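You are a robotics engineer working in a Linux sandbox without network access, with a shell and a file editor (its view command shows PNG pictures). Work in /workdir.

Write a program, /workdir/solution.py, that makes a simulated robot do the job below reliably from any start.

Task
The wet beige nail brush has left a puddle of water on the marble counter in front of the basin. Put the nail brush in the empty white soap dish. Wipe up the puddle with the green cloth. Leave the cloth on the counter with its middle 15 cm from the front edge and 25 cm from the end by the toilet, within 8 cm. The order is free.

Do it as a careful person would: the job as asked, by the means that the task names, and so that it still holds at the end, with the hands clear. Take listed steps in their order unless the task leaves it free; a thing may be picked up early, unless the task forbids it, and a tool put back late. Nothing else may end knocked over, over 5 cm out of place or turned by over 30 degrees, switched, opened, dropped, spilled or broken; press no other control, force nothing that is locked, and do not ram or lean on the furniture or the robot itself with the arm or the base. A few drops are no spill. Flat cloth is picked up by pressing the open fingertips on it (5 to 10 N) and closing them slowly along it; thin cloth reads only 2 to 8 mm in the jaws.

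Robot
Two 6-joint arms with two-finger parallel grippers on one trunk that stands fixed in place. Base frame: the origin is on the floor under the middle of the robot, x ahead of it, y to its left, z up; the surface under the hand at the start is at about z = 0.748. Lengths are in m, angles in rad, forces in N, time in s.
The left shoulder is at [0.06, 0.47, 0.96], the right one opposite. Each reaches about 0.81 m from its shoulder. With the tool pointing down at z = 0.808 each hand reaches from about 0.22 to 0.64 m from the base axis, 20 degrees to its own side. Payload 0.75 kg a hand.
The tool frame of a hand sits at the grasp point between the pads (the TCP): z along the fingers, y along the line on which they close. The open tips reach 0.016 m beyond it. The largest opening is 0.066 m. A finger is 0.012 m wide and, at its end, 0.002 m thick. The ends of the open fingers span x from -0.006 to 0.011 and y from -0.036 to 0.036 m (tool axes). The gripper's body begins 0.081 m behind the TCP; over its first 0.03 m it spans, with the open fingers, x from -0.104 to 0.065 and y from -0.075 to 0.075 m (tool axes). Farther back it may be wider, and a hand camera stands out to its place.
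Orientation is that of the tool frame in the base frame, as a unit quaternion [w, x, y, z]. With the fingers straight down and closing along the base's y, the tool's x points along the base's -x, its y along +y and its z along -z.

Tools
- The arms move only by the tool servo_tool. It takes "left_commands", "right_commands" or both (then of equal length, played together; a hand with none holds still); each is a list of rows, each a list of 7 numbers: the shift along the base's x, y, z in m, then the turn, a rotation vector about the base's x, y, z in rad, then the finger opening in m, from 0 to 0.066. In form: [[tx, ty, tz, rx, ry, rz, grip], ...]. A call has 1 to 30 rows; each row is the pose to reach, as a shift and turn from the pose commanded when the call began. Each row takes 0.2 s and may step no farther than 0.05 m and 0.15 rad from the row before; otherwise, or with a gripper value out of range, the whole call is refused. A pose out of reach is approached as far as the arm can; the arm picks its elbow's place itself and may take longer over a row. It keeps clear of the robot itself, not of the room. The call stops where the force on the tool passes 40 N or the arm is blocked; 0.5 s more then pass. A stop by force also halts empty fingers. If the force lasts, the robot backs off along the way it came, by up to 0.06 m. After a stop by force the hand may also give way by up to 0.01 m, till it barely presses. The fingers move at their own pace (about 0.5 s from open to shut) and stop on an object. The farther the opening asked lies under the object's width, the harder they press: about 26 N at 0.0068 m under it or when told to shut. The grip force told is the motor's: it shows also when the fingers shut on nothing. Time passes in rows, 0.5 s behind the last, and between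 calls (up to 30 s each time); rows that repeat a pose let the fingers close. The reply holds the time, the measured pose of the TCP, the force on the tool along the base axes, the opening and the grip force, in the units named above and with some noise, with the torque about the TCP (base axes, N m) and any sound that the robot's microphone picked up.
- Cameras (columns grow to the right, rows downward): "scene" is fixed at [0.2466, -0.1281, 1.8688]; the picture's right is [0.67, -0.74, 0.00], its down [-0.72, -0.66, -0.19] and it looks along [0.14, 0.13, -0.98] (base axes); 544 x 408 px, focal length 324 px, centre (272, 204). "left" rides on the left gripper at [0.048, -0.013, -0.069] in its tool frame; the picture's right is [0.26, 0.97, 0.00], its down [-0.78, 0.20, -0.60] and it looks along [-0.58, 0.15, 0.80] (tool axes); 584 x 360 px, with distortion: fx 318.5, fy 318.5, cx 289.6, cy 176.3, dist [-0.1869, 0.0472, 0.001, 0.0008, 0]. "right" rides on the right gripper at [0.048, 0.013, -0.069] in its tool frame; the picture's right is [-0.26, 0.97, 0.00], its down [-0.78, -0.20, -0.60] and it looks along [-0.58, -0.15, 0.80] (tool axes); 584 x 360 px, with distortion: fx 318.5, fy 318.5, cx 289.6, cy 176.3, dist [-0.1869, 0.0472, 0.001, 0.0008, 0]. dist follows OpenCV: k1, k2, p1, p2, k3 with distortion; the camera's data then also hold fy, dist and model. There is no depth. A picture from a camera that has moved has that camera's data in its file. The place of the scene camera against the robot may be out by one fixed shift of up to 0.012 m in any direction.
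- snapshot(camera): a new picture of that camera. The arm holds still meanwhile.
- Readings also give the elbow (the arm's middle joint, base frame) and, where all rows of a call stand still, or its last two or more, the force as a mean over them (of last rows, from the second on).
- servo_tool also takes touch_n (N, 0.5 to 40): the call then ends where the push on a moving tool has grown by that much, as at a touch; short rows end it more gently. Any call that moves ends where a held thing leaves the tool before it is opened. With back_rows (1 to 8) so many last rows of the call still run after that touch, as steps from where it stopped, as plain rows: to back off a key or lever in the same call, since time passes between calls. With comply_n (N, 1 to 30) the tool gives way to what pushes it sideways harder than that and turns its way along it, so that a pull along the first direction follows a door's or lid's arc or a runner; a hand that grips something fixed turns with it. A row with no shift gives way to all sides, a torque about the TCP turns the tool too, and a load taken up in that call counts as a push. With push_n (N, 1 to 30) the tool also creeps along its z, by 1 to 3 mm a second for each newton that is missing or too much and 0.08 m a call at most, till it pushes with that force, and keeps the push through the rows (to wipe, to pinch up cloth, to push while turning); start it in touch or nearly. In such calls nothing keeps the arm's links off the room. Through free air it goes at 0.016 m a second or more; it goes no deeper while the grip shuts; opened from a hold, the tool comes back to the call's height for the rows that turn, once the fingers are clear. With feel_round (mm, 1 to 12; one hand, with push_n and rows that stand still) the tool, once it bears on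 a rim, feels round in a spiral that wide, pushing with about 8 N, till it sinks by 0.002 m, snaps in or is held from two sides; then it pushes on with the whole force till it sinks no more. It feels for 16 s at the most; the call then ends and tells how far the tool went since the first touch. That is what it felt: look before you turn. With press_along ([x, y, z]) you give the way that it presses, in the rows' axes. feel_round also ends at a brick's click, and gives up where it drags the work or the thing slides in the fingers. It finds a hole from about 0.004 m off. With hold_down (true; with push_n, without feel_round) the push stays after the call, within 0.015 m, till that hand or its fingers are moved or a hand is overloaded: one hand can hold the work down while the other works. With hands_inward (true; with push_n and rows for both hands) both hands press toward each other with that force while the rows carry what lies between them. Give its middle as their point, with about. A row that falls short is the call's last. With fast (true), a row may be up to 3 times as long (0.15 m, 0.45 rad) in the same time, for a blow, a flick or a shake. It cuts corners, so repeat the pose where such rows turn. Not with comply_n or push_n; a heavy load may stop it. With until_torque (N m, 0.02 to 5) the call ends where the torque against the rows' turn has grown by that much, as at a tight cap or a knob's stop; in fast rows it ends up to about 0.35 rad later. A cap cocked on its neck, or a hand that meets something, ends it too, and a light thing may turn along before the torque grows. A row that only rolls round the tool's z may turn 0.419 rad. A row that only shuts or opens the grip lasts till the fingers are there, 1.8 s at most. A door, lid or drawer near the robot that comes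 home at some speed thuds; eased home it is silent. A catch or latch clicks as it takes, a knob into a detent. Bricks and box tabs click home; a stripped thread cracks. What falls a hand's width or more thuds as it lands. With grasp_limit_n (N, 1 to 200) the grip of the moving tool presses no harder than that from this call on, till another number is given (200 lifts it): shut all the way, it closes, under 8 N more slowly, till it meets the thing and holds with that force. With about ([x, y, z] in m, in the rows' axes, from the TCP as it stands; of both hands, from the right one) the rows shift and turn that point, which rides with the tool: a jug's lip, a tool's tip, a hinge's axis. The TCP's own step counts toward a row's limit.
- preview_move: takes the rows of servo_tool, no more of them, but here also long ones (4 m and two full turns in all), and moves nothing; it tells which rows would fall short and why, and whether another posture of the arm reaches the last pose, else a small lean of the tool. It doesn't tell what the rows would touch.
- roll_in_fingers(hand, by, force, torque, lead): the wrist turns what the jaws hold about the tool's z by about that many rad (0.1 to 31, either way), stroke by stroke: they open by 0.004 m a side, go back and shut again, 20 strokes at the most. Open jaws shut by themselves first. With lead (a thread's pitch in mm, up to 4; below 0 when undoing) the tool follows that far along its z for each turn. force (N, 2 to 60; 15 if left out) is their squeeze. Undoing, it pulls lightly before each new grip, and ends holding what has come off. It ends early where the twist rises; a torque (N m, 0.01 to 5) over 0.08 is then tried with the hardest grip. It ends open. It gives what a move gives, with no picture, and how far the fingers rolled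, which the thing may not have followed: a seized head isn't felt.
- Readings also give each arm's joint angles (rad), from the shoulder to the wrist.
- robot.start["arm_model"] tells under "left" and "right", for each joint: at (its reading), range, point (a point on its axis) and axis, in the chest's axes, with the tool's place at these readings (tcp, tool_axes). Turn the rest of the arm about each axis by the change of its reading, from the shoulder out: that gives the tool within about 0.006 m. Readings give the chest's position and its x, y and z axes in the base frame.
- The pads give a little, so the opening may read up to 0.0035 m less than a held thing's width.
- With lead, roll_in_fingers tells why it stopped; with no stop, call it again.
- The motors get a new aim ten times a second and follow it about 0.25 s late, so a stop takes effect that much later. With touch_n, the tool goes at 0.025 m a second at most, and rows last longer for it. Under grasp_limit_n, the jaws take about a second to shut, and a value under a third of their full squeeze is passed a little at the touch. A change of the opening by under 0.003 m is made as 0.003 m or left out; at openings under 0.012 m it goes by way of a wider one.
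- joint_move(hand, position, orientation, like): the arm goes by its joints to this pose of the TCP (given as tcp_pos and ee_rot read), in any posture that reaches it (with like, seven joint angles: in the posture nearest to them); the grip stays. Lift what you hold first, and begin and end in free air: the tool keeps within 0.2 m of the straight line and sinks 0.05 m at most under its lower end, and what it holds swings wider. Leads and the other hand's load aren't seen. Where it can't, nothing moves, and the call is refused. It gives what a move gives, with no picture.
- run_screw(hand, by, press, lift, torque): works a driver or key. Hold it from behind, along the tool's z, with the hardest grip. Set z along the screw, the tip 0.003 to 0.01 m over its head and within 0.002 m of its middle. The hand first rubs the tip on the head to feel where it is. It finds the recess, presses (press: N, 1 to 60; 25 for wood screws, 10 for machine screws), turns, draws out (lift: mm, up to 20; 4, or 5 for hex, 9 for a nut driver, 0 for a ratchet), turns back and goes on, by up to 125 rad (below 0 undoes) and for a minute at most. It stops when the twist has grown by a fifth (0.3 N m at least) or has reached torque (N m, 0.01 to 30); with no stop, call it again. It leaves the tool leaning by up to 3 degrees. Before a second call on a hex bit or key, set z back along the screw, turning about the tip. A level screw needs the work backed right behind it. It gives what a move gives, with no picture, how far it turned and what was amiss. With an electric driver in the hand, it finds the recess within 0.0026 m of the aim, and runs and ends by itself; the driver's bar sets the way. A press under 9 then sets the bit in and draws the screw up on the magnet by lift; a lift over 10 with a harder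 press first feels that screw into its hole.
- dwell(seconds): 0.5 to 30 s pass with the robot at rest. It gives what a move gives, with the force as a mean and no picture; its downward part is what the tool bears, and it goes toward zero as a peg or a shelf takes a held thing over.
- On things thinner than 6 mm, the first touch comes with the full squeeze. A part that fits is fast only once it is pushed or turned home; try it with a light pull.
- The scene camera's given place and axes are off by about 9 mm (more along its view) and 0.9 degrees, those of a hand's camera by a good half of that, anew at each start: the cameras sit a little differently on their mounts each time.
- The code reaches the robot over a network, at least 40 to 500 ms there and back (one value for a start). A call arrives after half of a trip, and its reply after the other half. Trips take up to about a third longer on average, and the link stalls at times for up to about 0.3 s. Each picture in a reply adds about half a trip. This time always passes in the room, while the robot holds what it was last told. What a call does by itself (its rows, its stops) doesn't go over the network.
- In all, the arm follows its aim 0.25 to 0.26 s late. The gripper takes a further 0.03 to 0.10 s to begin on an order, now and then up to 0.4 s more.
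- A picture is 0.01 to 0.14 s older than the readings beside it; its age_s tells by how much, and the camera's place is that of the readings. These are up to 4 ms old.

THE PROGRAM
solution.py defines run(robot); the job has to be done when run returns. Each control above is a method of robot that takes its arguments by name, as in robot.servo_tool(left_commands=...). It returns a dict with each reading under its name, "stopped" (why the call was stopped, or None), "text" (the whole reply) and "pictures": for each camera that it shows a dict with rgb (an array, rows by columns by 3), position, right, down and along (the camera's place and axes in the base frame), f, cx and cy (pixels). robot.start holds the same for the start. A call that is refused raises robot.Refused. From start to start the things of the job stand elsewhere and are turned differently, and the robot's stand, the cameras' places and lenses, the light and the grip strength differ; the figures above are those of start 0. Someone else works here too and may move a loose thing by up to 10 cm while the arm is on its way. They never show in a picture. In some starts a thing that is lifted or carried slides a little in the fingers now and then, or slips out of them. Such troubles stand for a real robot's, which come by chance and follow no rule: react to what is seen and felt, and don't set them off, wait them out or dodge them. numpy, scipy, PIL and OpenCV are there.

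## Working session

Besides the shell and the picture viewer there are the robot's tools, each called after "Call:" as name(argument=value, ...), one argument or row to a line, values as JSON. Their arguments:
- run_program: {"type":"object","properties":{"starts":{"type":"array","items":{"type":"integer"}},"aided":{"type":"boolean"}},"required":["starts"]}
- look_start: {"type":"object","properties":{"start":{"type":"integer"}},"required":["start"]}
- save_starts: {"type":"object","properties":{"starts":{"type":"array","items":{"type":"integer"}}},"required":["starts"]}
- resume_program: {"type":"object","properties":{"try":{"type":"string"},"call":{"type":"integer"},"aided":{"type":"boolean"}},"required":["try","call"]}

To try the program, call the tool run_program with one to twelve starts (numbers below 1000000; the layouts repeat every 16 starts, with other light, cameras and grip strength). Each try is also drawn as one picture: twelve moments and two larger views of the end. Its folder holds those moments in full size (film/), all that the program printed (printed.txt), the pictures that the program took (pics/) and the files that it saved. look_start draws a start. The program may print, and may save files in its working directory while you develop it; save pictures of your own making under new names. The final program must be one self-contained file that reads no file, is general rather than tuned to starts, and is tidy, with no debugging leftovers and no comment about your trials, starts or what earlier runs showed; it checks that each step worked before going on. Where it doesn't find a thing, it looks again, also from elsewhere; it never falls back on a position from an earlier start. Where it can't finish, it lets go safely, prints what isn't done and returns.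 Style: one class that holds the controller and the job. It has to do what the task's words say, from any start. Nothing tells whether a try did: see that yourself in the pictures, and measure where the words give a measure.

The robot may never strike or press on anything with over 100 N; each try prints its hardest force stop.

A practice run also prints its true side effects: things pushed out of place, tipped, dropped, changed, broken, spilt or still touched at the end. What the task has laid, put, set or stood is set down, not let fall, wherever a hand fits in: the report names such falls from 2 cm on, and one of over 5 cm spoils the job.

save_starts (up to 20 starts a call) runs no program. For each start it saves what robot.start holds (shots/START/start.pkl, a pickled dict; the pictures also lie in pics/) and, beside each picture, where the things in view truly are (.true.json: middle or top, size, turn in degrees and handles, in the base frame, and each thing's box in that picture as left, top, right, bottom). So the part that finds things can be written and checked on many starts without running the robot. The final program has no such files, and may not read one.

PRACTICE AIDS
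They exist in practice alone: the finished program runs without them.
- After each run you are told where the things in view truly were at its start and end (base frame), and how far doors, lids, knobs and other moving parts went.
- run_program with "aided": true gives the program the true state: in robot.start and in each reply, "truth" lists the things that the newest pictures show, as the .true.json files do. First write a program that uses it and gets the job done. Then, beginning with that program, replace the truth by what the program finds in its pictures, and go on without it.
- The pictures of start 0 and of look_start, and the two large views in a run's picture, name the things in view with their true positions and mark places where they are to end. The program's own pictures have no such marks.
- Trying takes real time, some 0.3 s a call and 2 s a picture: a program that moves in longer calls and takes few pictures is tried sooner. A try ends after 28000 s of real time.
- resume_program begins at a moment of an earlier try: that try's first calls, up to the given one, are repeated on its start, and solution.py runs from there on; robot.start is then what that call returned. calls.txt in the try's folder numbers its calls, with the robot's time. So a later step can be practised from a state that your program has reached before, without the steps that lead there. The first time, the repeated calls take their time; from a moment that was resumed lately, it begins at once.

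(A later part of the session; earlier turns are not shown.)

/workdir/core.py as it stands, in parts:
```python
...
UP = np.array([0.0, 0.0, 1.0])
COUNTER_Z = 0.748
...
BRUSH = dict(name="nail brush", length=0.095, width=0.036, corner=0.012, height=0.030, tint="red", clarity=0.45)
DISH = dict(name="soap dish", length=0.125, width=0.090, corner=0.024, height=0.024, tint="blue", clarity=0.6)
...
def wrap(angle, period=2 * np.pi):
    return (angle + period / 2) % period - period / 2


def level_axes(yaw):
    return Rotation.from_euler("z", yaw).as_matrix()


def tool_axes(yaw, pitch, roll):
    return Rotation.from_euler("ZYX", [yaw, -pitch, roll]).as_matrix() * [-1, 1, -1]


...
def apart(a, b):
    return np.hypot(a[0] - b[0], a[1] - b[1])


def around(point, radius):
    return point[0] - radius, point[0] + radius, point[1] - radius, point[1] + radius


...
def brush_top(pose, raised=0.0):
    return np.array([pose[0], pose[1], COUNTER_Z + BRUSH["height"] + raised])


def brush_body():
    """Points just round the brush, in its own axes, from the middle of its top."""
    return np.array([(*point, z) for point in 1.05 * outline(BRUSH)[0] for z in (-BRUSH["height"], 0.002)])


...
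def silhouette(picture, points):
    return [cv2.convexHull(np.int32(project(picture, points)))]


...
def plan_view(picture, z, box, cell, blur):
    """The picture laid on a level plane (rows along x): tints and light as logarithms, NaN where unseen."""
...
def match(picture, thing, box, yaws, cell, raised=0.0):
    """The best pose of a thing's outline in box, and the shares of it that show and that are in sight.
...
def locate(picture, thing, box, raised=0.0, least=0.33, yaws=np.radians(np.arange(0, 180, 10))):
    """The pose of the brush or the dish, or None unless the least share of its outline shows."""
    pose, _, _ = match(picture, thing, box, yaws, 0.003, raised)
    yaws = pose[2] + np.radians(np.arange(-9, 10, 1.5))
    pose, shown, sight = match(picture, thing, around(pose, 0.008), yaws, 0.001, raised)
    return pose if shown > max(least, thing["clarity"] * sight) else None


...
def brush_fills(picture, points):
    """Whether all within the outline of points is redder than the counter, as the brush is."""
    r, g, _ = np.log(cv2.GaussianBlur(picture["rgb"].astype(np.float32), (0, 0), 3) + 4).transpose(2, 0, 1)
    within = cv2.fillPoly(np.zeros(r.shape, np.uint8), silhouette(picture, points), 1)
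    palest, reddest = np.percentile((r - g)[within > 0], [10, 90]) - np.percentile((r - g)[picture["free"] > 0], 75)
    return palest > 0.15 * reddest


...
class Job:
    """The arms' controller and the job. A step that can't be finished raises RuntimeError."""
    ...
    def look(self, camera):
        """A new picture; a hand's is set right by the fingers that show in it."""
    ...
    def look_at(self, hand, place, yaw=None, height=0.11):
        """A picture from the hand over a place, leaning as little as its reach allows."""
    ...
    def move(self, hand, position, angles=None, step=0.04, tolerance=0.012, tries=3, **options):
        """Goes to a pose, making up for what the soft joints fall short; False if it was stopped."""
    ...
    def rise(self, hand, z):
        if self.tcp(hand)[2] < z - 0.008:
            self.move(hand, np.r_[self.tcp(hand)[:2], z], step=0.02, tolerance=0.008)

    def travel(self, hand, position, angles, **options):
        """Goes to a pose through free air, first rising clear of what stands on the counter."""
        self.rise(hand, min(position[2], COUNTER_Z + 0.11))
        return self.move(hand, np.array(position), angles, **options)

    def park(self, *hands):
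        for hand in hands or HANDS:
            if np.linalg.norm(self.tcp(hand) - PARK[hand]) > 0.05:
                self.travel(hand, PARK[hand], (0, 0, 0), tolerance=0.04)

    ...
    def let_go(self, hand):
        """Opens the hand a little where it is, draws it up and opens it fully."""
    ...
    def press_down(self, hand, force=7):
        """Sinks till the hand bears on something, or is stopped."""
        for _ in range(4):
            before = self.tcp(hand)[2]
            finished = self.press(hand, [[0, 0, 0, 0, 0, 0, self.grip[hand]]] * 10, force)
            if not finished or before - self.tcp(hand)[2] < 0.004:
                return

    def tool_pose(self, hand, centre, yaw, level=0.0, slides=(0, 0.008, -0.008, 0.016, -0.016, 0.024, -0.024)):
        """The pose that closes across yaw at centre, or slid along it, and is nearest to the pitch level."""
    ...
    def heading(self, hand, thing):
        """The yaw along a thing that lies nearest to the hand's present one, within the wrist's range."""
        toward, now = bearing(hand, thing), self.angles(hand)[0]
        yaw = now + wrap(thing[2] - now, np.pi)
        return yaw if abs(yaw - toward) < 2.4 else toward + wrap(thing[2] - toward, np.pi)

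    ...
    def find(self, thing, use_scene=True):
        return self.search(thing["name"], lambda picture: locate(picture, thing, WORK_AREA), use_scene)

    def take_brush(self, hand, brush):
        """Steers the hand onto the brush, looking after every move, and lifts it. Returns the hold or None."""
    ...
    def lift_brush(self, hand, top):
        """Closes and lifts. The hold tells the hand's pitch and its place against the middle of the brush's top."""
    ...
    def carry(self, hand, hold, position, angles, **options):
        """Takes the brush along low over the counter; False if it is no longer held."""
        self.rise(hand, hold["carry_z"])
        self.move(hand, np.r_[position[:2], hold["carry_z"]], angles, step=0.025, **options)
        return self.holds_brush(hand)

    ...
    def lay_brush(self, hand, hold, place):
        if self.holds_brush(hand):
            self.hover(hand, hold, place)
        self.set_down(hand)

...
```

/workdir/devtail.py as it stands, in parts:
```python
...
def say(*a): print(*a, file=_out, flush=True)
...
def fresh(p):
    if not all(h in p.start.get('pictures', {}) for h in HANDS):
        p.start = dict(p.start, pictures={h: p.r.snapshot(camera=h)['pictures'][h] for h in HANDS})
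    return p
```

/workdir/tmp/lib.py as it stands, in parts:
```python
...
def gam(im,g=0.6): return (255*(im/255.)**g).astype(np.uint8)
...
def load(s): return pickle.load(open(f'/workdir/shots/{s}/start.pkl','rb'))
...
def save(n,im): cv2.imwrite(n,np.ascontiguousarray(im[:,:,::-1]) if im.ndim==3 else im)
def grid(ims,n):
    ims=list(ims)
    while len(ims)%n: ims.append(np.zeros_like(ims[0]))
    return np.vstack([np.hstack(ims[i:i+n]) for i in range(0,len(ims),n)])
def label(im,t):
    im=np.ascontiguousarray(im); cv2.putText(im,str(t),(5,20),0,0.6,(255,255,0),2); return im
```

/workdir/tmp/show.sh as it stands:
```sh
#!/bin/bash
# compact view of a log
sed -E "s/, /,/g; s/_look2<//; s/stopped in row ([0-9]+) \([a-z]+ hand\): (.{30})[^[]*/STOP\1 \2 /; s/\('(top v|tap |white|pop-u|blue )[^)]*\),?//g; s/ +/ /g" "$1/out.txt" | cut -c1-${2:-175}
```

```bash
cd /workdir/tmp && for s in 59 116; do ./show.sh ../runs/025_start$s 200 | sed -E "s/\('(green|soap)[^)]*\),?//g; s/'name': 'nail brush',//" | sed -n '10,24p' | grep -v -E "^ (File|brush)|Traceback"; echo; done; for s in 77 83 119; do grep -E "ROLL|TRUTH|HOLD" ../runs/025_start$s/out.txt | cut -c1-160; grep -E "inhand" ../runs/025_start$s/out.txt | tail -8 | sed -E 's/.*(gap .*)\] [0-9]+s/\1/'; done
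```

```text
 7 13.5 r n6 d[0.064,-0.001,-0.083] -> [0.302,0.0599,0.8119] [-14,5,2] F[-11.0,-26.0,2.0] gap 0.0659 [move<travel<take_brush] 2s
 8 14.4 r n1 d[0.005,0.0,0.006] -> [0.307,0.06,0.8132] [-14,5,2] F[-11.0,-23.0,1.0] gap 0.0659 [move<travel<take_brush] 1s
 9 snap right #3 [take_brush] [('nail ',[0.295,0.073,0.765],163.0,0),]
 10 17.1 r n5 d[0.0,0.0,-0.035] -> [0.31,0.0638,0.7887] [-14,6,3] F[3.0,7.0,5.0] gap 0.0659 [move<take_brush] 2s
 11 18.3 r n2 d[-0.003,-0.004,-0.011] -> [0.3082,0.0592,0.777] [-14,5,2] F[-1.0,-2.0,4.0] gap 0.0659 [move<take_brush] 1s
 12 snap right #4 [take_brush] [('nail ',[0.295,0.073,0.765],163.0,0),]
 13 20.6 r n1 d[0.0,0.0,0.0] -> [0.3079,0.0591,0.7761] [-14,5,2] F[-2.0,-5.0,5.0] gap 0.0354 inhand [-16.0,5.0,-11.0] tilt 2 [set_grip<lift_brush<take_brush] 2s
 14 21.9 r n3 d[0.0,0.0,0.05] -> [0.3046,0.0504,0.7959] [-14,5,0] F[-2.0,-4.0,-9.0] gap 0.0267 inhand [-16.0,5.0,-31.0] tilt 0 [move<rise<lift_brush] 1s
 15 23.1 r n2 d[0.003,0.009,0.03] -> [0.3055,0.0521,0.8013] [-14,5,0] F[-1.0,-2.0,0.0] gap 0.0000 STOP1 the held thing left the tool; [move<rise<lift_brush] 1s
 16 24.2 r n1 d[0.0,0.0,0.0] -> [0.3047,0.0523,0.8014] [-14,5,0] F[1.0,4.0,1.0] gap 0.0400 inhand [-16.0,3.0,-36.0] tilt 0 [set_grip<let_go<lift_brush] 1s
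 17 25.6 r n3 d[0.0,0.0,0.04] -> [0.3027,0.0486,0.8204] [-13,4,-1] F[-2.0,-5.0,-8.0] gap 0.0400 inhand [-15.0,7.0,-55.0] tilt 0 [move<rise<let_go] 1s
 18 26.7 r n2 d[0.002,0.004,0.021] -> [0.3046,0.0528,0.8419] [-14,5,0] F[3.0,8.0,-6.0] gap 0.0400 inhand [-16.0,2.0,-77.0] tilt 0 [move<rise<let_go] 1s

 7 12.2 r n5 d[-0.012,0.058,-0.075] -> [0.3372,-0.0696,0.8148] [112,0,0] F[-8.0,-13.0,4.0] gap 0.0660 [move<travel<take_brush] 1s
 8 snap right #3 [take_brush] [('nail ',[0.34,-0.067,0.765],111.0,0),]
 9 14.5 r n5 d[0.0,0.0,-0.037] -> [0.339,-0.065,0.7822] [112,0,0] F[3.0,4.0,6.0] gap 0.0660 [move<take_brush] 2s
 10 15.4 r n1 d[-0.002,-0.005,-0.004] -> [0.3369,-0.0683,0.7772] [112,0,0] F[-2.0,-1.0,4.0] gap 0.0660 [move<take_brush] 1s
 11 snap right #4 [take_brush] [('nail ',[0.34,-0.067,0.765],111.0,0),]
 12 17.2 r n1 d[0.0,0.0,0.0] -> [0.3373,-0.0689,0.7768] [112,0,0] F[-0.0,-1.0,6.0] gap 0.0350 inhand [1.0,-1.0,-12.0] tilt 0 [set_grip<lift_brush<take_brush] 2s
 13 19.1 r n3 d[0.0,0.0,0.049] -> [0.3314,-0.0761,0.8044] [112,-1,2] F[5.0,6.0,1.0] gap 0.0000 STOP3 the held thing left the tool; [move<rise<lift_brush] 2s
 14 20.5 r n1 d[0.0,0.0,0.0] -> [0.3313,-0.0761,0.8044] [112,-1,2] F[-3.0,-5.0,-1.0] gap 0.0400 inhand [-1.0,-0.0,-39.0] tilt 0 [set_grip<let_go<lift_brush] 1s
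 15 21.7 r n3 d[0.0,0.0,0.04] -> [0.3293,-0.0784,0.8293] [112,-2,3] F[-2.0,-2.0,-9.0] gap 0.0400 inhand [0.0,-3.0,-64.0] tilt 0 [move<rise<let_go] 1s
 16 22.5 r n1 d[0.002,0.002,0.015] -> [0.3318,-0.0752,0.8445] [112,-1,2] F[3.0,3.0,-7.0] gap 0.0400 inhand [-2.0,0.0,-80.0] tilt 0 [move<rise<let_go] 1s
 17 23.5 r n1 d[0.0,0.0,0.0] -> [0.3318,-0.0751,0.8457] [112,-1,2] F[-2.0,-3.0,-8.0] gap 0.0660 [set_grip<let_go<lift_brush] 1s

ROLL 0.8
TRUTH {'name': 'nail brush', 'centre': [0.316, -0.014, 0.765], 'size': [0.095, 0.036, 0.034], 'yaw': 179.0, 'tilt': 0, 'foot_top_z': [0.748, 0.782]}
HOLD {'top': array([ 0.316, -0.014,  0.77 ]), 'pitch': np.float64(-0.0019998373464547026), 'slide': np.float64(0.0005143178544883288), 'above': np.float64(-0.00
TRUTH {'name': 'nail brush', 'centre': [0.285, -0.421, 0.774], 'size': [0.095, 0.036, 0.034], 'yaw': -143.0, 'tilt': 0, 'foot_top_z': [0.757, 0.791]}
gap 0.0328 inhand [0.0, 3.0, -2.0] tilt 2   [move<rise<lift_brush
gap 0.0328 inhand [2.0, 1.0, -3.0] tilt 5   [move<carry<hover
gap 0.0328 inhand [2.0, 0.0, -3.0] tilt 1   [move<carry<hover
gap 0.0328 inhand [3.0, 1.0, -4.0] tilt 2   [move<hover<lay_brush
gap 0.0328 inhand [3.0, 0.0, -4.0] tilt 1   [move<hover<lay_brush
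gap 0.0328 inhand [3.0, 1.0, -3.0] tilt 1   [press_down<set_down<lay_brush
gap 0.0324 inhand [2.0, 1.0, -3.0] tilt 1   [press_down<set_down<lay_brush
gap 0.0324 inhand [2.0, 1.0, -2.0] tilt 1   [press_down<set_down<lay_brush
ROLL 1.0
TRUTH {'name': 'nail brush', 'centre': [0.308, -0.015, 0.765], 'size': [0.095, 0.036, 0.034], 'yaw': 0.0, 'tilt': 0, 'foot_top_z': [0.748, 0.782]}
HOLD {'top': array([ 0.308, -0.015,  0.77 ]), 'pitch': np.float64(-3.999980000113368e-06), 'slide': np.float64(0.0007023943880336574), 'above': np.float64(-0.00
TRUTH {'name': 'nail brush', 'centre': [0.385, -0.261, 0.782], 'size': [0.095, 0.036, 0.034], 'yaw': 84.0, 'tilt': 12, 'foot_top_z': [0.755, 0.808]}
gap 0.0326 inhand [-1.0, -8.0, -4.0] tilt 3   [move<rise<lift_brush
gap 0.0326 inhand [-1.0, -7.0, -4.0] tilt 0   [move<rise<lift_brush
gap 0.0326 inhand [-12.0, -2.0, -3.0] tilt 9   [move<carry<hover
gap 0.0326 inhand [-12.0, -2.0, -3.0] tilt 4   [move<carry<hover
gap 0.0326 inhand [-13.0, -2.0, -4.0] tilt 3   [move<hover<lay_brush
gap 0.0326 inhand [-12.0, -2.0, -3.0] tilt 3   [move<hover<lay_brush
gap 0.0324 inhand [-13.0, -3.0, -1.0] tilt 8   [press_down<set_down<lay_brush
gap 0.0324 inhand [-12.0, -3.0, 0.0] tilt 12   [press_down<set_down<lay_brush
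ROLL 0.8
TRUTH {'name': 'nail brush', 'centre': [0.304, -0.009, 0.765], 'size': [0.095, 0.036, 0.034], 'yaw': -178.0, 'tilt': 0, 'foot_top_z': [0.748, 0.782]}
HOLD {'top': array([ 0.304, -0.009,  0.77 ]), 'pitch': np.float64(-0.003999210820313959), 'slide': np.float64(-0.001063175868566485), 'above': np.float64(-0.001
TRUTH {'name': 'nail brush', 'centre': [0.362, -0.293, 0.774], 'size': [0.095, 0.036, 0.034], 'yaw': -93.0, 'tilt': 0, 'foot_top_z': [0.757, 0.791]}
gap 0.0329 inhand [-0.0, -0.0, -2.0] tilt 1   [move<rise<lift_brush
gap 0.0329 inhand [-0.0, -1.0, -2.0] tilt 1   [move<rise<lift_brush
gap 0.0331 inhand [-1.0, 1.0, -4.0] tilt 8   [move<carry<hover
gap 0.0331 inhand [-1.0, -0.0, -4.0] tilt 4   [move<carry<hover
gap 0.0331 inhand [-1.0, 0.0, -4.0] tilt 2   [move<hover<lay_brush
gap 0.0331 inhand [-1.0, -0.0, -4.0] tilt 3   [move<hover<lay_brush
gap 0.0331 inhand [-1.0, 0.0, -4.0] tilt 3   [press_down<set_down<lay_brush
gap 0.0331 inhand [-1.0, 1.0, -4.0] tilt 3   [press_down<set_down<lay_brush
```

```bash
cd /workdir && cat > main_flip.py <<'E'
def flip(j, p, roll, height=0.075):
    h = 'right'
    for _ in range(4):
        j.dish = j.find(DISH); hold = j.take_brush(h, j.find(BRUSH))
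        if hold: break
    else: raise RuntimeError('no hold')
    place = np.array([0.30, -0.06 if j.dish[1] < -0.2 else 0.02, 0.0])
    j.carry(h, hold, place, (0, 0, 0))
    j.move(h, np.array([*place[:2], COUNTER_Z + height]), (0, 0, 0), step=0.01)
    j.move(h, np.array([*place[:2], COUNTER_Z + height]), (0, 0, roll), step=0.01)
    j.press_down(h, 3); j.let_go(h); j.rise(h, 0.9); j.park()
E
cat > main_exp.py <<'E'
def MAIN(p):
    j = Job(fresh(p)); h = 'right'
    def truth():
        b = p.T['nail brush']; say('TRUTH', b); return np.array([*b['centre'][:2], np.radians(b['yaw'])])
    roll = [1.25, 1.4, 1.55][int(p.start['right_tcp_pos'][1] * 1e4) % 3]; say('ROLL', roll)
    flip(j, p, roll); j.look('scene'); b = truth()
    pos, ang = j.tool_pose(h, brush_top(b, -0.008), b[2])
    j.travel(h, pos + tool_axes(*ang) @ [0.05, 0, -0.11], ang, tolerance=0.025); j.look(h)
    j.travel(h, pos + 0.04 * UP, ang, step=0.02, tolerance=0.004); j.look(h)
    j.move(h, pos, step=0.008, tolerance=0.003); j.look(h)
    hold = j.lift_brush(h, brush_top(b, -0.008)); say('HOLD', hold); j.look(h)
    if hold:
        j.lay_brush(h, hold, j.dish); j.look_at(h, j.dish, j.heading(h, j.dish))
    j.park(); j.look('scene'); truth(); say('DONE')
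E
cat core.py devtail.py main_flip.py main_exp.py > solution.py
```

```text
(no output)
```

Call:
run_program(
  starts=[77,83,116,119,111,118],
  aided=true,
)

```text
start 77: the program ran to its end; ended at 90 s after 59 calls; force stops 0; side effects: none; picture: runs/026_start77/film.png
truly, at the start (base frame, m): nail brush middle [0.236, -0.161, 0.765], turned -51.0 degrees; soap dish top [0.276, -0.432, 0.758], turned -145.0 degrees; green cloth middle [0.638, 0.372, 0.76], its own corners [[0.647, 0.46, 0.752], [0.696, 0.417, 0.754], [0.662, 0.467, 0.752], [0.618, 0.401, 0.757]], 21% lying open; counter front strip top [0.285, -0.2, 0.748], turned -90.0 degrees; soap dish middle [0.276, -0.432, 0.76], turned -145.0 degrees
truly, at the end (base frame, m): nail brush middle [0.285, -0.421, 0.774], turned -144.0 degrees; soap dish top [0.277, -0.43, 0.758], turned -144.0 degrees; green cloth middle [0.638, 0.372, 0.76], its own corners [[0.647, 0.46, 0.752], [0.696, 0.417, 0.754], [0.662, 0.467, 0.752], [0.618, 0.401, 0.757]], 21% lying open; counter front strip top [0.285, -0.2, 0.748], turned -90.0 degrees; soap dish middle [0.277, -0.43, 0.76], turned -144.0 degrees; blue cloth middle [0.559, -0.734, 0.749], its own corners [[0.412, -0.879, 0.749], [0.693, -0.881, 0.749], [0.701, -0.598, 0.749], [0.419, -0.595, 0.749]], 100% lying open
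truly, parts that move: pop-up drain stopper slides from 0 (shut) to 10 (open) mm: -0 at the start, -0 to -0 on the way, -0 at the end

start 83: the program ran to its end; ended at 75 s after 45 calls; force stops 0; side effects: none; picture: runs/026_start83/film.png
truly, at the start (base frame, m): nail brush middle [0.364, 0.041, 0.765], turned -26.0 degrees; soap dish top [0.394, -0.239, 0.758], turned -96.0 degrees; green cloth middle [0.688, 0.372, 0.76], its own corners [[0.697, 0.46, 0.752], [0.746, 0.417, 0.754], [0.712, 0.467, 0.752], [0.668, 0.401, 0.757]], 21% lying open; counter front strip top [0.335, -0.2, 0.748], turned -90.0 degrees; soap dish middle [0.394, -0.239, 0.76], turned -96.0 degrees
truly, at the end (base frame, m): nail brush middle [0.401, 0.041, 0.765], turned 22.0 degrees; soap dish top [0.394, -0.239, 0.758], turned -96.0 degrees; green cloth middle [0.688, 0.372, 0.76], its own corners [[0.697, 0.46, 0.752], [0.746, 0.417, 0.754], [0.712, 0.467, 0.752], [0.668, 0.401, 0.757]], 21% lying open; counter front strip top [0.335, -0.2, 0.748], turned -90.0 degrees; blue cloth middle [0.609, -0.734, 0.749], its own corners [[0.462, -0.879, 0.749], [0.743, -0.881, 0.749], [0.751, -0.598, 0.749], [0.47, -0.595, 0.749]], 100% lying open; towel ring middle [0.156, 0.385, 0.604], turned to 0.0 degrees (shut 0.0, open 100.0)
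truly, parts that move: towel ring turns from 0 (shut) to 100 (open) degrees: 0 at the start, 0 to 0 on the way, 0 at the end; pop-up drain stopper slides from 0 (shut) to 10 (open) mm: -0 at the start, -0 to -0 on the way, -0 at the end

start 116: the program ran to its end; ended at 74 s after 56 calls; force stops 0; side effects: none; picture: runs/026_start116/film.png
truly, at the start (base frame, m): nail brush middle [0.34, -0.067, 0.765], turned 111.0 degrees; soap dish top [0.391, -0.265, 0.758], turned 115.0 degrees; green cloth middle [0.638, 0.372, 0.76], its own corners [[0.647, 0.46, 0.752], [0.696, 0.417, 0.754], [0.662, 0.467, 0.752], [0.618, 0.401, 0.757]], 21% lying open; counter front strip top [0.285, -0.2, 0.748], turned -90.0 degrees; soap dish middle [0.391, -0.265, 0.76], turned 115.0 degrees; white tray middle [0.73, 0.4, 0.756], turned -88.0 degrees
truly, at the end (base frame, m): nail brush middle [0.274, -0.02, 0.765], turned 28.0 degrees; soap dish top [0.391, -0.265, 0.758], turned 115.0 degrees; green cloth middle [0.638, 0.372, 0.76], its own corners [[0.647, 0.46, 0.752], [0.696, 0.417, 0.754], [0.662, 0.467, 0.752], [0.618, 0.401, 0.757]], 21% lying open; counter front strip top [0.285, -0.2, 0.748], turned -90.0 degrees; blue cloth middle [0.559, -0.734, 0.749], its own corners [[0.412, -0.879, 0.749], [0.693, -0.881, 0.749], [0.701, -0.598, 0.749], [0.42, -0.595, 0.749]], 100% lying open
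truly, parts that move: pop-up drain stopper slides from 0 (shut) to 10 (open) mm: -0 at the start, -0 to -0 on the way, -0 at the end

start 119: the program ran to its end; ended at 96 s after 54 calls; force stops 0; side effects: none; picture: runs/026_start119/film.png
truly, at the start (base frame, m): nail brush middle [0.374, -0.097, 0.765], turned -129.0 degrees; soap dish top [0.376, -0.289, 0.758], turned 80.0 degrees; green cloth middle [0.638, 0.372, 0.76], its own corners [[0.647, 0.46, 0.752], [0.696, 0.417, 0.754], [0.662, 0.467, 0.752], [0.618, 0.401, 0.757]], 21% lying open; counter front strip top [0.285, -0.2, 0.748], turned -90.0 degrees; soap dish middle [0.376, -0.289, 0.76], turned 80.0 degrees
truly, at the end (base frame, m): nail brush middle [0.366, -0.29, 0.774], turned -94.0 degrees; soap dish top [0.373, -0.289, 0.758], turned 81.0 degrees; green cloth middle [0.638, 0.372, 0.76], its own corners [[0.647, 0.46, 0.752], [0.696, 0.417, 0.754], [0.662, 0.467, 0.752], [0.618, 0.401, 0.757]], 21% lying open; counter front strip top [0.285, -0.2, 0.748], turned -90.0 degrees; blue cloth middle [0.559, -0.734, 0.749], its own corners [[0.412, -0.879, 0.749], [0.693, -0.881, 0.749], [0.701, -0.598, 0.749], [0.419, -0.595, 0.749]], 100% lying open; soap dish middle [0.373, -0.289, 0.76], turned 81.0 degrees
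truly, parts that move: pop-up drain stopper slides from 0 (shut) to 10 (open) mm: -0 at the start, -0 to -0 on the way, -0 at the end

start 111: the program ran to its end; ended at 93 s after 53 calls; force stops 0; side effects: none; picture: runs/026_start111/film.png
truly, at the start (base frame, m): nail brush middle [0.33, -0.093, 0.765], turned 13.0 degrees; soap dish top [0.369, -0.226, 0.758], turned 22.0 degrees; green cloth middle [0.638, 0.372, 0.76], its own corners [[0.647, 0.46, 0.752], [0.696, 0.417, 0.754], [0.662, 0.467, 0.752], [0.618, 0.401, 0.757]], 21% lying open; counter front strip top [0.285, -0.2, 0.748], turned -90.0 degrees; soap dish middle [0.369, -0.226, 0.76], turned 22.0 degrees; white tray middle [0.73, 0.4, 0.756], turned -88.0 degrees; tap lever middle [0.798, 0.197, 0.844], turned to -0.0 degrees (shut 0.0, open 40.0); tap temperature dial middle [0.817, 0.196, 0.836], turned to 0.0 degrees (shut 0.0, open 90.0)
truly, at the end (base frame, m): nail brush middle [0.369, -0.206, 0.78], turned -164.0 degrees; soap dish top [0.366, -0.224, 0.758], turned 25.0 degrees; green cloth middle [0.638, 0.372, 0.76], its own corners [[0.647, 0.46, 0.752], [0.696, 0.417, 0.754], [0.662, 0.467, 0.752], [0.618, 0.401, 0.757]], 21% lying open; counter front strip top [0.285, -0.2, 0.748], turned -90.0 degrees; blue cloth middle [0.559, -0.734, 0.749], its own corners [[0.412, -0.879, 0.749], [0.693, -0.881, 0.749], [0.701, -0.598, 0.749], [0.419, -0.595, 0.749]], 100% lying open
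truly, parts that move: tap lever turns from 0 (shut) to 40 (open) degrees: -0 at the start, -0 to -0 on the way, -0 at the end; tap temperature dial turns from 0 (shut) to 90 (open) degrees: 0 at the start, 0 to 0 on the way, 0 at the end; pop-up drain stopper slides from 0 (shut) to 10 (open) mm: -0 at the start, -0 to -0 on the way, -0 at the end

start 118: the program ran to its end; ended at 49 s after 34 calls; force stops 0; side effects: none; picture: runs/026_start118/film.png
truly, at the start (base frame, m): nail brush middle [0.268, 0.01, 0.765], turned 42.0 degrees; soap dish top [0.42, -0.214, 0.758], turned -43.0 degrees; green cloth middle [0.638, 0.372, 0.76], its own corners [[0.647, 0.46, 0.752], [0.696, 0.417, 0.754], [0.662, 0.467, 0.752], [0.618, 0.401, 0.757]], 21% lying open; counter front strip top [0.285, -0.2, 0.748], turned -90.0 degrees; soap dish middle [0.42, -0.214, 0.76], turned -43.0 degrees
truly, at the end (base frame, m): nail brush middle [0.335, 0.126, 0.765], turned -29.0 degrees; soap dish top [0.42, -0.214, 0.758], turned -43.0 degrees; green cloth middle [0.638, 0.372, 0.76], its own corners [[0.647, 0.46, 0.752], [0.696, 0.417, 0.754], [0.662, 0.467, 0.752], [0.618, 0.401, 0.757]], 21% lying open; counter front strip top [0.285, -0.2, 0.748], turned -90.0 degrees; blue cloth middle [0.559, -0.734, 0.749], its own corners [[0.412, -0.879, 0.749], [0.693, -0.881, 0.749], [0.701, -0.598, 0.749], [0.419, -0.595, 0.749]], 100% lying open
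Traceback (most recent call last):
  File "solution.py", line 877, in run
    MAIN(p)
    ~~~~^^^
  File "solution.py", line 903, in MAIN
    pos, ang = j.tool_pose(h, brush_top(b, -0.008), b[2])
    ^^^^^^^^
TypeError: cannot unpack non-iterable NoneType object
```

```bash
cd /workdir/tmp && for s in 77 83 116 119 111 118; do echo "== $s"; grep -E "ROLL|TRUTH|HOLD None" ../runs/026_start$s/out.txt | sed "s/'name': 'nail brush', //; s/'size.*'yaw/'yaw/" | cut -c1-160; grep -E "inhand|left the tool" ../runs/026_start$s/out.txt | sed -E 's/.*(gap .*)\] [0-9]+s/\1/' | cut -c1-110 | grep -E "set_grip<lift|left the|press_down<flip|\[press_down$" ; done; python - <<'E'
import pickle,glob,cv2
from lib import *
ims=[]
for s in (77,83,116,119,111,118):
    log=pickle.load(open(f'../runs/026_start{s}/log.pkl','rb'))
    k=[i for i,e in enumerate(log) if e[0]=='scene' and 'search' not in e[4]][0]
    row=[label(cv2.resize(gam(e[1]['rgb']),(365,225)),f"{s} tilt {e[3]['nail brush']['tilt']}") for e in log[k+1:k+6]]
    ims+=row+[np.zeros((225,365,3),np.uint8)]*(5-len(row)) if row else []
save('v2.png',grid(ims,5))
E
```

```text
== 77
ROLL 1.25
TRUTH {'centre': [0.328, -0.021, 0.765], 'yaw': 165.0, 'tilt': 0, 'foot_top_z': [0.748, 0.782]}
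TRUTH {'centre': [0.285, -0.421, 0.774], 'yaw': -144.0, 'tilt': 0, 'foot_top_z': [0.757, 0.791]}
gap 0.0349 inhand [22.0, -1.0, -14.0] tilt 0   [set_grip<lift_brush<take_brush
gap 0.0349 inhand [15.0, 14.0, -6.0] tilt 72   [press_down
gap 0.0349 inhand [14.0, 15.0, -5.0] tilt 72   [press_down
gap 0.0331 inhand [-0.0, 2.0, -4.0] tilt 2   [set_grip<lift_brush
== 83
ROLL 1.4
TRUTH {'centre': [0.304, 0.043, 0.765], 'yaw': 24.0, 'tilt': 180, 'foot_top_z': [0.748, 0.782]}
HOLD None
TRUTH {'centre': [0.401, 0.041, 0.765], 'yaw': 22.0, 'tilt': 180, 'foot_top_z': [0.748, 0.782]}
gap 0.0348 inhand [11.0, -3.0, -11.0] tilt 0   [set_grip<lift_brush<take_brush
gap 0.0348 inhand [10.0, 9.0, 6.0] tilt 77   [press_down
gap 0.0348 inhand [9.0, 9.0, 5.0] tilt 78   [press_down
== 116
ROLL 1.25
TRUTH {'centre': [0.283, -0.02, 0.765], 'yaw': 6.0, 'tilt': 0, 'foot_top_z': [0.748, 0.782]}
HOLD None
TRUTH {'centre': [0.274, -0.02, 0.765], 'yaw': 28.0, 'tilt': 0, 'foot_top_z': [0.748, 0.782]}
gap 0.0350 inhand [4.0, -0.0, -11.0] tilt 1   [set_grip<lift_brush<take_brush
gap 0.0350 inhand [-13.0, 17.0, -5.0] tilt 72   [press_down
gap 0.0350 inhand [-14.0, 18.0, -4.0] tilt 73   [press_down
gap 0.0350 inhand [-14.0, 18.0, -4.0] tilt 73   [press_down
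gap 0.0350 inhand [-1.0, 5.0, -5.0] tilt 0   [set_grip<lift_brush
gap 0.0000  stopped in row 1 (right hand): the held thing left the tool; the commanded pose is now the measure
== 119
ROLL 1.25
TRUTH {'centre': [0.297, -0.016, 0.765], 'yaw': 180.0, 'tilt': 0, 'foot_top_z': [0.748, 0.782]}
TRUTH {'centre': [0.366, -0.29, 0.774], 'yaw': -94.0, 'tilt': 0, 'foot_top_z': [0.757, 0.791]}
gap 0.0350 inhand [7.0, 1.0, -12.0] tilt 0   [set_grip<lift_brush<take_brush
gap 0.0350 inhand [4.0, 12.0, -3.0] tilt 72   [press_down
gap 0.0350 inhand [5.0, 12.0, -3.0] tilt 73   [press_down
gap 0.0331 inhand [-0.0, -0.0, -4.0] tilt 0   [set_grip<lift_brush
== 111
ROLL 1.55
TRUTH {'centre': [0.341, -0.034, 0.793], 'yaw': -77.0, 'tilt': 71, 'foot_top_z': [0.742, 0.843]}
TRUTH {'centre': [0.369, -0.206, 0.78], 'yaw': -164.0, 'tilt': 12, 'foot_top_z': [0.753, 0.807]}
gap 0.0350 inhand [4.0, 5.0, -13.0] tilt 0   [set_grip<lift_brush<take_brush
gap 0.0350 inhand [6.0, 10.0, -6.0] tilt 87   [press_down
gap 0.0310 inhand [0.0, 3.0, 25.0] tilt 71   [set_grip<lift_brush
== 118
ROLL 1.4
TRUTH {'centre': [0.335, 0.126, 0.765], 'yaw': -29.0, 'tilt': 180, 'foot_top_z': [0.748, 0.782]}
gap 0.0350 inhand [7.0, 7.0, -11.0] tilt 0   [set_grip<lift_brush<take_brush
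gap 0.0350 inhand [12.0, 4.0, -8.0] tilt 77   [press_down
gap 0.0350 inhand [11.0, 5.0, -8.0] tilt 77   [press_down
```

View /workdir/tmp/v2.png

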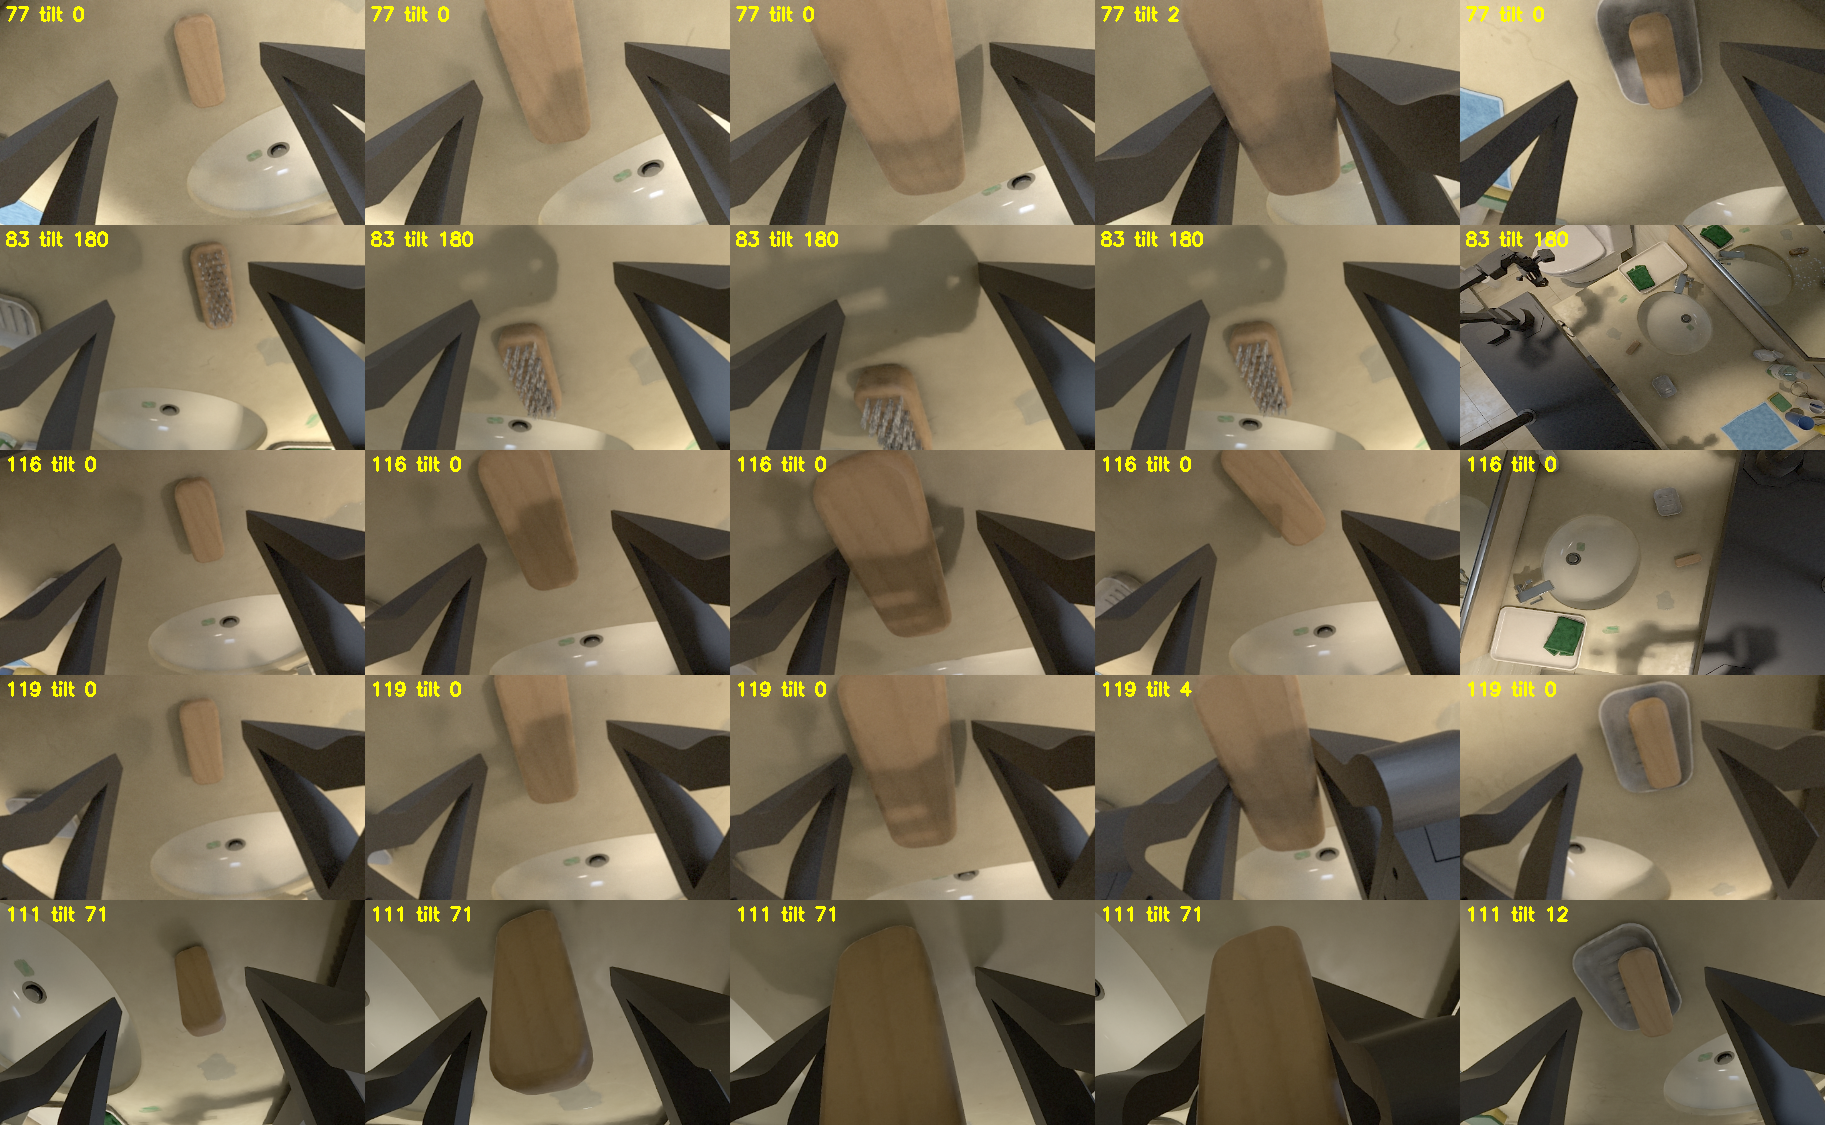

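```bash
cd /workdir/tmp && cat > tk1.py <<'E'
import pickle,glob,sys,numpy as np,cv2
sys.path.insert(0,'..')
from core import *
def fit(p,near,r,thing=BRUSH,rad=0.11):
    pose,_,_=match(p,thing,around(near,rad),np.radians(np.arange(0,180,10)),0.003,r)
    return match(p,thing,around(pose,0.008),pose[2]+np.radians(np.arange(-9,10,1.5)),0.001,r)
for d in ['024_start126','026_start83','026_start118']:
    log=pickle.load(open(f'../runs/{d}/log.pkl','rb'))
    for i,(cam,p,r,T,who) in enumerate(log):
        b=T.get('nail brush')
        if not b or b['tilt']<150: continue
        if cam!='scene' and (r[cam+'_finger_gap']<0.06 or r[cam+'_tcp_pos'][2]>0.95): continue
        p=dict(p,free=np.float32(p['free'])); a=np.radians(b['yaw']); s=''
        if cam!='scene':
            A=Rotation.from_quat(np.roll(r[cam+'_ee_rot'],-1)).as_matrix()
            if -A[:2,0]@[np.cos(a),np.sin(a)]<0: a+=np.pi
        for rr in (0,-0.008,-0.012,-0.016,-0.02):
            pose,sh,si=fit(p,b['centre'],rr,rad=0.11)
            e=(pose[:2]-b['centre'][:2])@level_axes(a)[:2,:2]*1000
            s+=' | %4.0f %3.0f %3.0f %.2f/%.2f'%(*e,np.degrees(wrap(pose[2]-a,np.pi)),sh,si)
        print(d[-6:],i,cam[0],'%.2f'%p['position'][2],s)
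E
python tk1.py
```

```text
art126 0 s 1.77  |   17  11  -0 0.81/1.00 |   18   9  -0 0.81/1.00 |   19   9  -0 0.81/1.00 |   18   9  -0 0.80/1.00 |   19   8  -0 0.80/1.00
art126 2 r 0.94  |  -12  -1   1 0.74/1.00 |   -7  -2   1 0.72/1.00 |   -6  -2   1 0.70/1.00 |   -6  -2  -0 0.67/1.00 |   -4  -3  -0 0.65/1.00
art126 3 r 0.88  |  -13   0  -0 0.47/0.64 |   -4  -1   1 0.51/0.69 |   -0  -1   1 0.52/0.72 |    5  -2   1 0.53/0.75 |  -71 -10   3 0.05/0.06
art126 4 r 0.84  |  -32   3  -5 0.29/0.56 |   -6   1   1 0.46/0.75 |   -1   0   1 0.50/0.78 |  -61  23 -69 0.09/0.11 |  -61  22 -69 0.10/0.11
art126 7 s 1.77  |    3  20  -2 0.82/1.00 |    5  19  -2 0.82/1.00 |    6  19  -2 0.82/1.00 |    7  19  -2 0.81/1.00 |    9  20  -2 0.81/1.00
art126 9 r 0.96  |   -6   0   0 0.76/1.00 |   -3  -0  -1 0.79/1.00 |   -1  -1  -1 0.78/1.00 |   -0  -1   0 0.74/1.00 |   -0  -1  -2 0.69/1.00
art126 10 r 0.89  |  -13   1  -1 0.52/0.67 |   -5  -0  -1 0.55/0.72 |   -4  -0   0 0.55/0.75 |    3  -1   2 0.57/0.81 |    7  -1   1 0.55/0.83
art126 11 r 0.85  |  -45   4  -6 0.28/0.44 |  -58   2  -2 0.24/0.33 |  -57   1  -2 0.24/0.33 |  -53   2  -4 0.25/0.39 |  -45  -3   7 0.26/0.42
art126 12 r 0.94  |   -7   1  -3 0.52/0.64 |   -2   1  -2 0.54/0.69 |    0   0   1 0.55/0.69 |    2   0   0 0.57/0.72 |    3  -0   0 0.56/0.72
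art126 13 s 1.77  |    8  18  -2 0.75/1.00 |   10  18  -2 0.74/1.00 |   11  17  -2 0.74/1.00 |   12  17  -2 0.73/1.00 |   13  16  -2 0.73/1.00
tart83 5 s 1.81  |  -10 -15   0 0.80/1.00 |  -11 -15   0 0.80/1.00 |  -11 -13   0 0.80/1.00 |  -12 -13   0 0.80/1.00 |  -12 -13   0 0.80/1.00
tart83 6 r 0.96  |   -6  13  -1 0.79/1.00 |   -2  13  -1 0.79/1.00 |   -2  13  -1 0.74/1.00 |   -3  13  -1 0.69/1.00 |   -3  13  -1 0.65/1.00
tart83 7 r 0.88  |  -19  15  -2 0.56/1.00 |  -15  13  -3 0.56/1.00 |  -12  12  -0 0.58/1.00 |   -9  11   1 0.56/1.00 |   -9  11   1 0.52/1.00
tart83 8 r 0.83  |  -31  15  -5 0.42/0.75 |  -23  13  -3 0.48/0.86 |  -18  13  -0 0.49/0.92 |  -15  11  -0 0.52/1.00 |  -12  10  -2 0.54/1.00
tart83 9 r 0.88  |  -18  15  -2 0.58/1.00 |  -14  13  -0 0.57/1.00 |  -11  12  -0 0.58/1.00 |   -9  11  -0 0.56/1.00 |   -7  12   1 0.55/1.00
tart83 10 s 1.81  |  -10 -15  -7 0.80/1.00 |  -11 -15  -7 0.80/1.00 |  -10 -14  -7 0.80/1.00 |  -11 -14  -7 0.80/1.00 |  -11 -14  -7 0.80/1.00
art118 7 s 1.78  |  -25  11  -2 0.78/1.00 |  -23  13  -2 0.78/1.00 |  -23  15  -2 0.78/1.00 |  -23  16  -2 0.77/1.00 |  -23  17  -2 0.77/1.00
```

```bash
cd /workdir/tmp && cat > tk2.py <<'E'
import pickle,glob,sys,numpy as np,cv2,multiprocessing as mp
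sys.path.insert(0,'..')
from core import *
cv2.setNumThreads(1)
def one(d):
    out=[]
    try: log=pickle.load(open(d+'/log.pkl','rb'))
    except Exception: return out
    for i,(cam,p,r,T,who) in enumerate(log):
        b=T.get('nail brush')
        if not b or cam=='scene' or r[cam+'_finger_gap']<0.06: continue
        if not ('take_brush' in who or 'settle' in who or who==''): continue
        if apart(r[cam+'_tcp_pos'],b['centre'])>0.13: continue
        p=dict(p,free=np.float32(p['free'])); rr=0.012 if b['centre'][2]>0.77 else 0
        pose=locate(p,BRUSH,around(b['centre'],0.05),rr)
        if pose is None:
            out.append((np.nan,np.nan,d[8:],i,b['tilt'],p['position'][2])); continue
        res=[]
        for bl in (0.001,0.0015):
            v=plan_view(p,COUNTER_Z+0.03+rr,around(pose,0.04),0.0005,bl/2)
            w=plan_view(p,COUNTER_Z+0.03+rr,around(pose,0.04),0.0005,bl*2)
            q=(np.stack([v['x'],v['y']],-1)-pose[:2])@level_axes(pose[2])[:2,:2]
            m=(abs(q[...,0])<0.03)&(abs(q[...,1])<0.01)
            res.append(np.nanmedian(np.abs(v['light']-w['light'])[m]))
        top=brush_top(pose,rr)+0.6*brush_body()[1::2]@level_axes(pose[2]).T
        L=np.log(p['rgb'].astype(np.float32).mean(2)+8)
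        g=np.abs(cv2.GaussianBlur(L,(0,0),1.2)-cv2.GaussianBlur(L,(0,0),4))
        within=cv2.fillPoly(np.zeros(L.shape,np.uint8),silhouette(p,top),1)>0
        out.append((np.median(g[within]),res[0],d[8:],i,b['tilt'],p['position'][2],brush_fills(p,top)))
    return out
if __name__=='__main__':
    with mp.Pool() as P: R=sum(P.map(one,sorted(glob.glob('../runs/01[4-9]_*')+glob.glob('../runs/02[4-6]_*'))),[])
    print(len(R))
    for r in R:
        if r[4]>150: print('BACK %.4f %.4f'%r[:2],*r[2:])
    U=[r for r in R if r[4]<150 and r[0]==r[0]]
    for r in sorted(U)[::-1][:8]: print('UP %.4f %.4f'%r[:2],*r[2:])
    print(np.percentile([r[0] for r in U],[50,90,99]),np.nanpercentile([r[1] for r in U],[50,90,99,100]))
E
python tk2.py 2>&1 | grep -v Warn
```

```text
365
BACK 0.0960 0.1097 024_start126 2 180 0.9437537019520166 False
BACK 0.0967 0.1510 024_start126 3 180 0.8789683693589344 False
BACK nan nan 024_start126 4 180 0.8396590848382788
BACK 0.0837 0.1103 024_start126 9 180 0.9634653344451307 True
BACK 0.0686 0.1229 024_start126 10 180 0.8884119393184738 True
BACK nan nan 024_start126 11 180 0.8494077068206964
BACK 0.0561 0.0838 024_start126 12 180 0.9417794449002461 True
BACK 0.0557 0.0648 026_start83 6 180 0.9565183780160187 True
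BACK 0.0905 0.1040 026_start83 7 180 0.8755614852400829 False
BACK 0.0865 0.1174 026_start83 8 180 0.8330791268443305 False
BACK 0.0919 0.1059 026_start83 9 180 0.877881905093273 False
UP 0.0504 0.0205 025_start91 3 0 0.8888701185102991 False
UP 0.0362 0.0222 017_start92 3 0 0.8911524270844893 False
UP 0.0263 0.0098 026_start116 3 0 0.8830245231090064 False
UP 0.0175 0.0164 016_start77 18 0 0.9524205585698978 True
UP 0.0175 0.0094 026_start118 3 0 0.895941877689921 False
UP 0.0163 0.0150 016_start76 8 0 0.9563304342788422 True
UP 0.0158 0.0120 014_start61 36 2 0.9673413832097432 True
UP 0.0148 0.0095 016_start81 4 0 0.9531640745989094 False
[0.01015139 0.01272182 0.01748498] [0.01124156 0.01426606 0.01762004 0.02219224]
```

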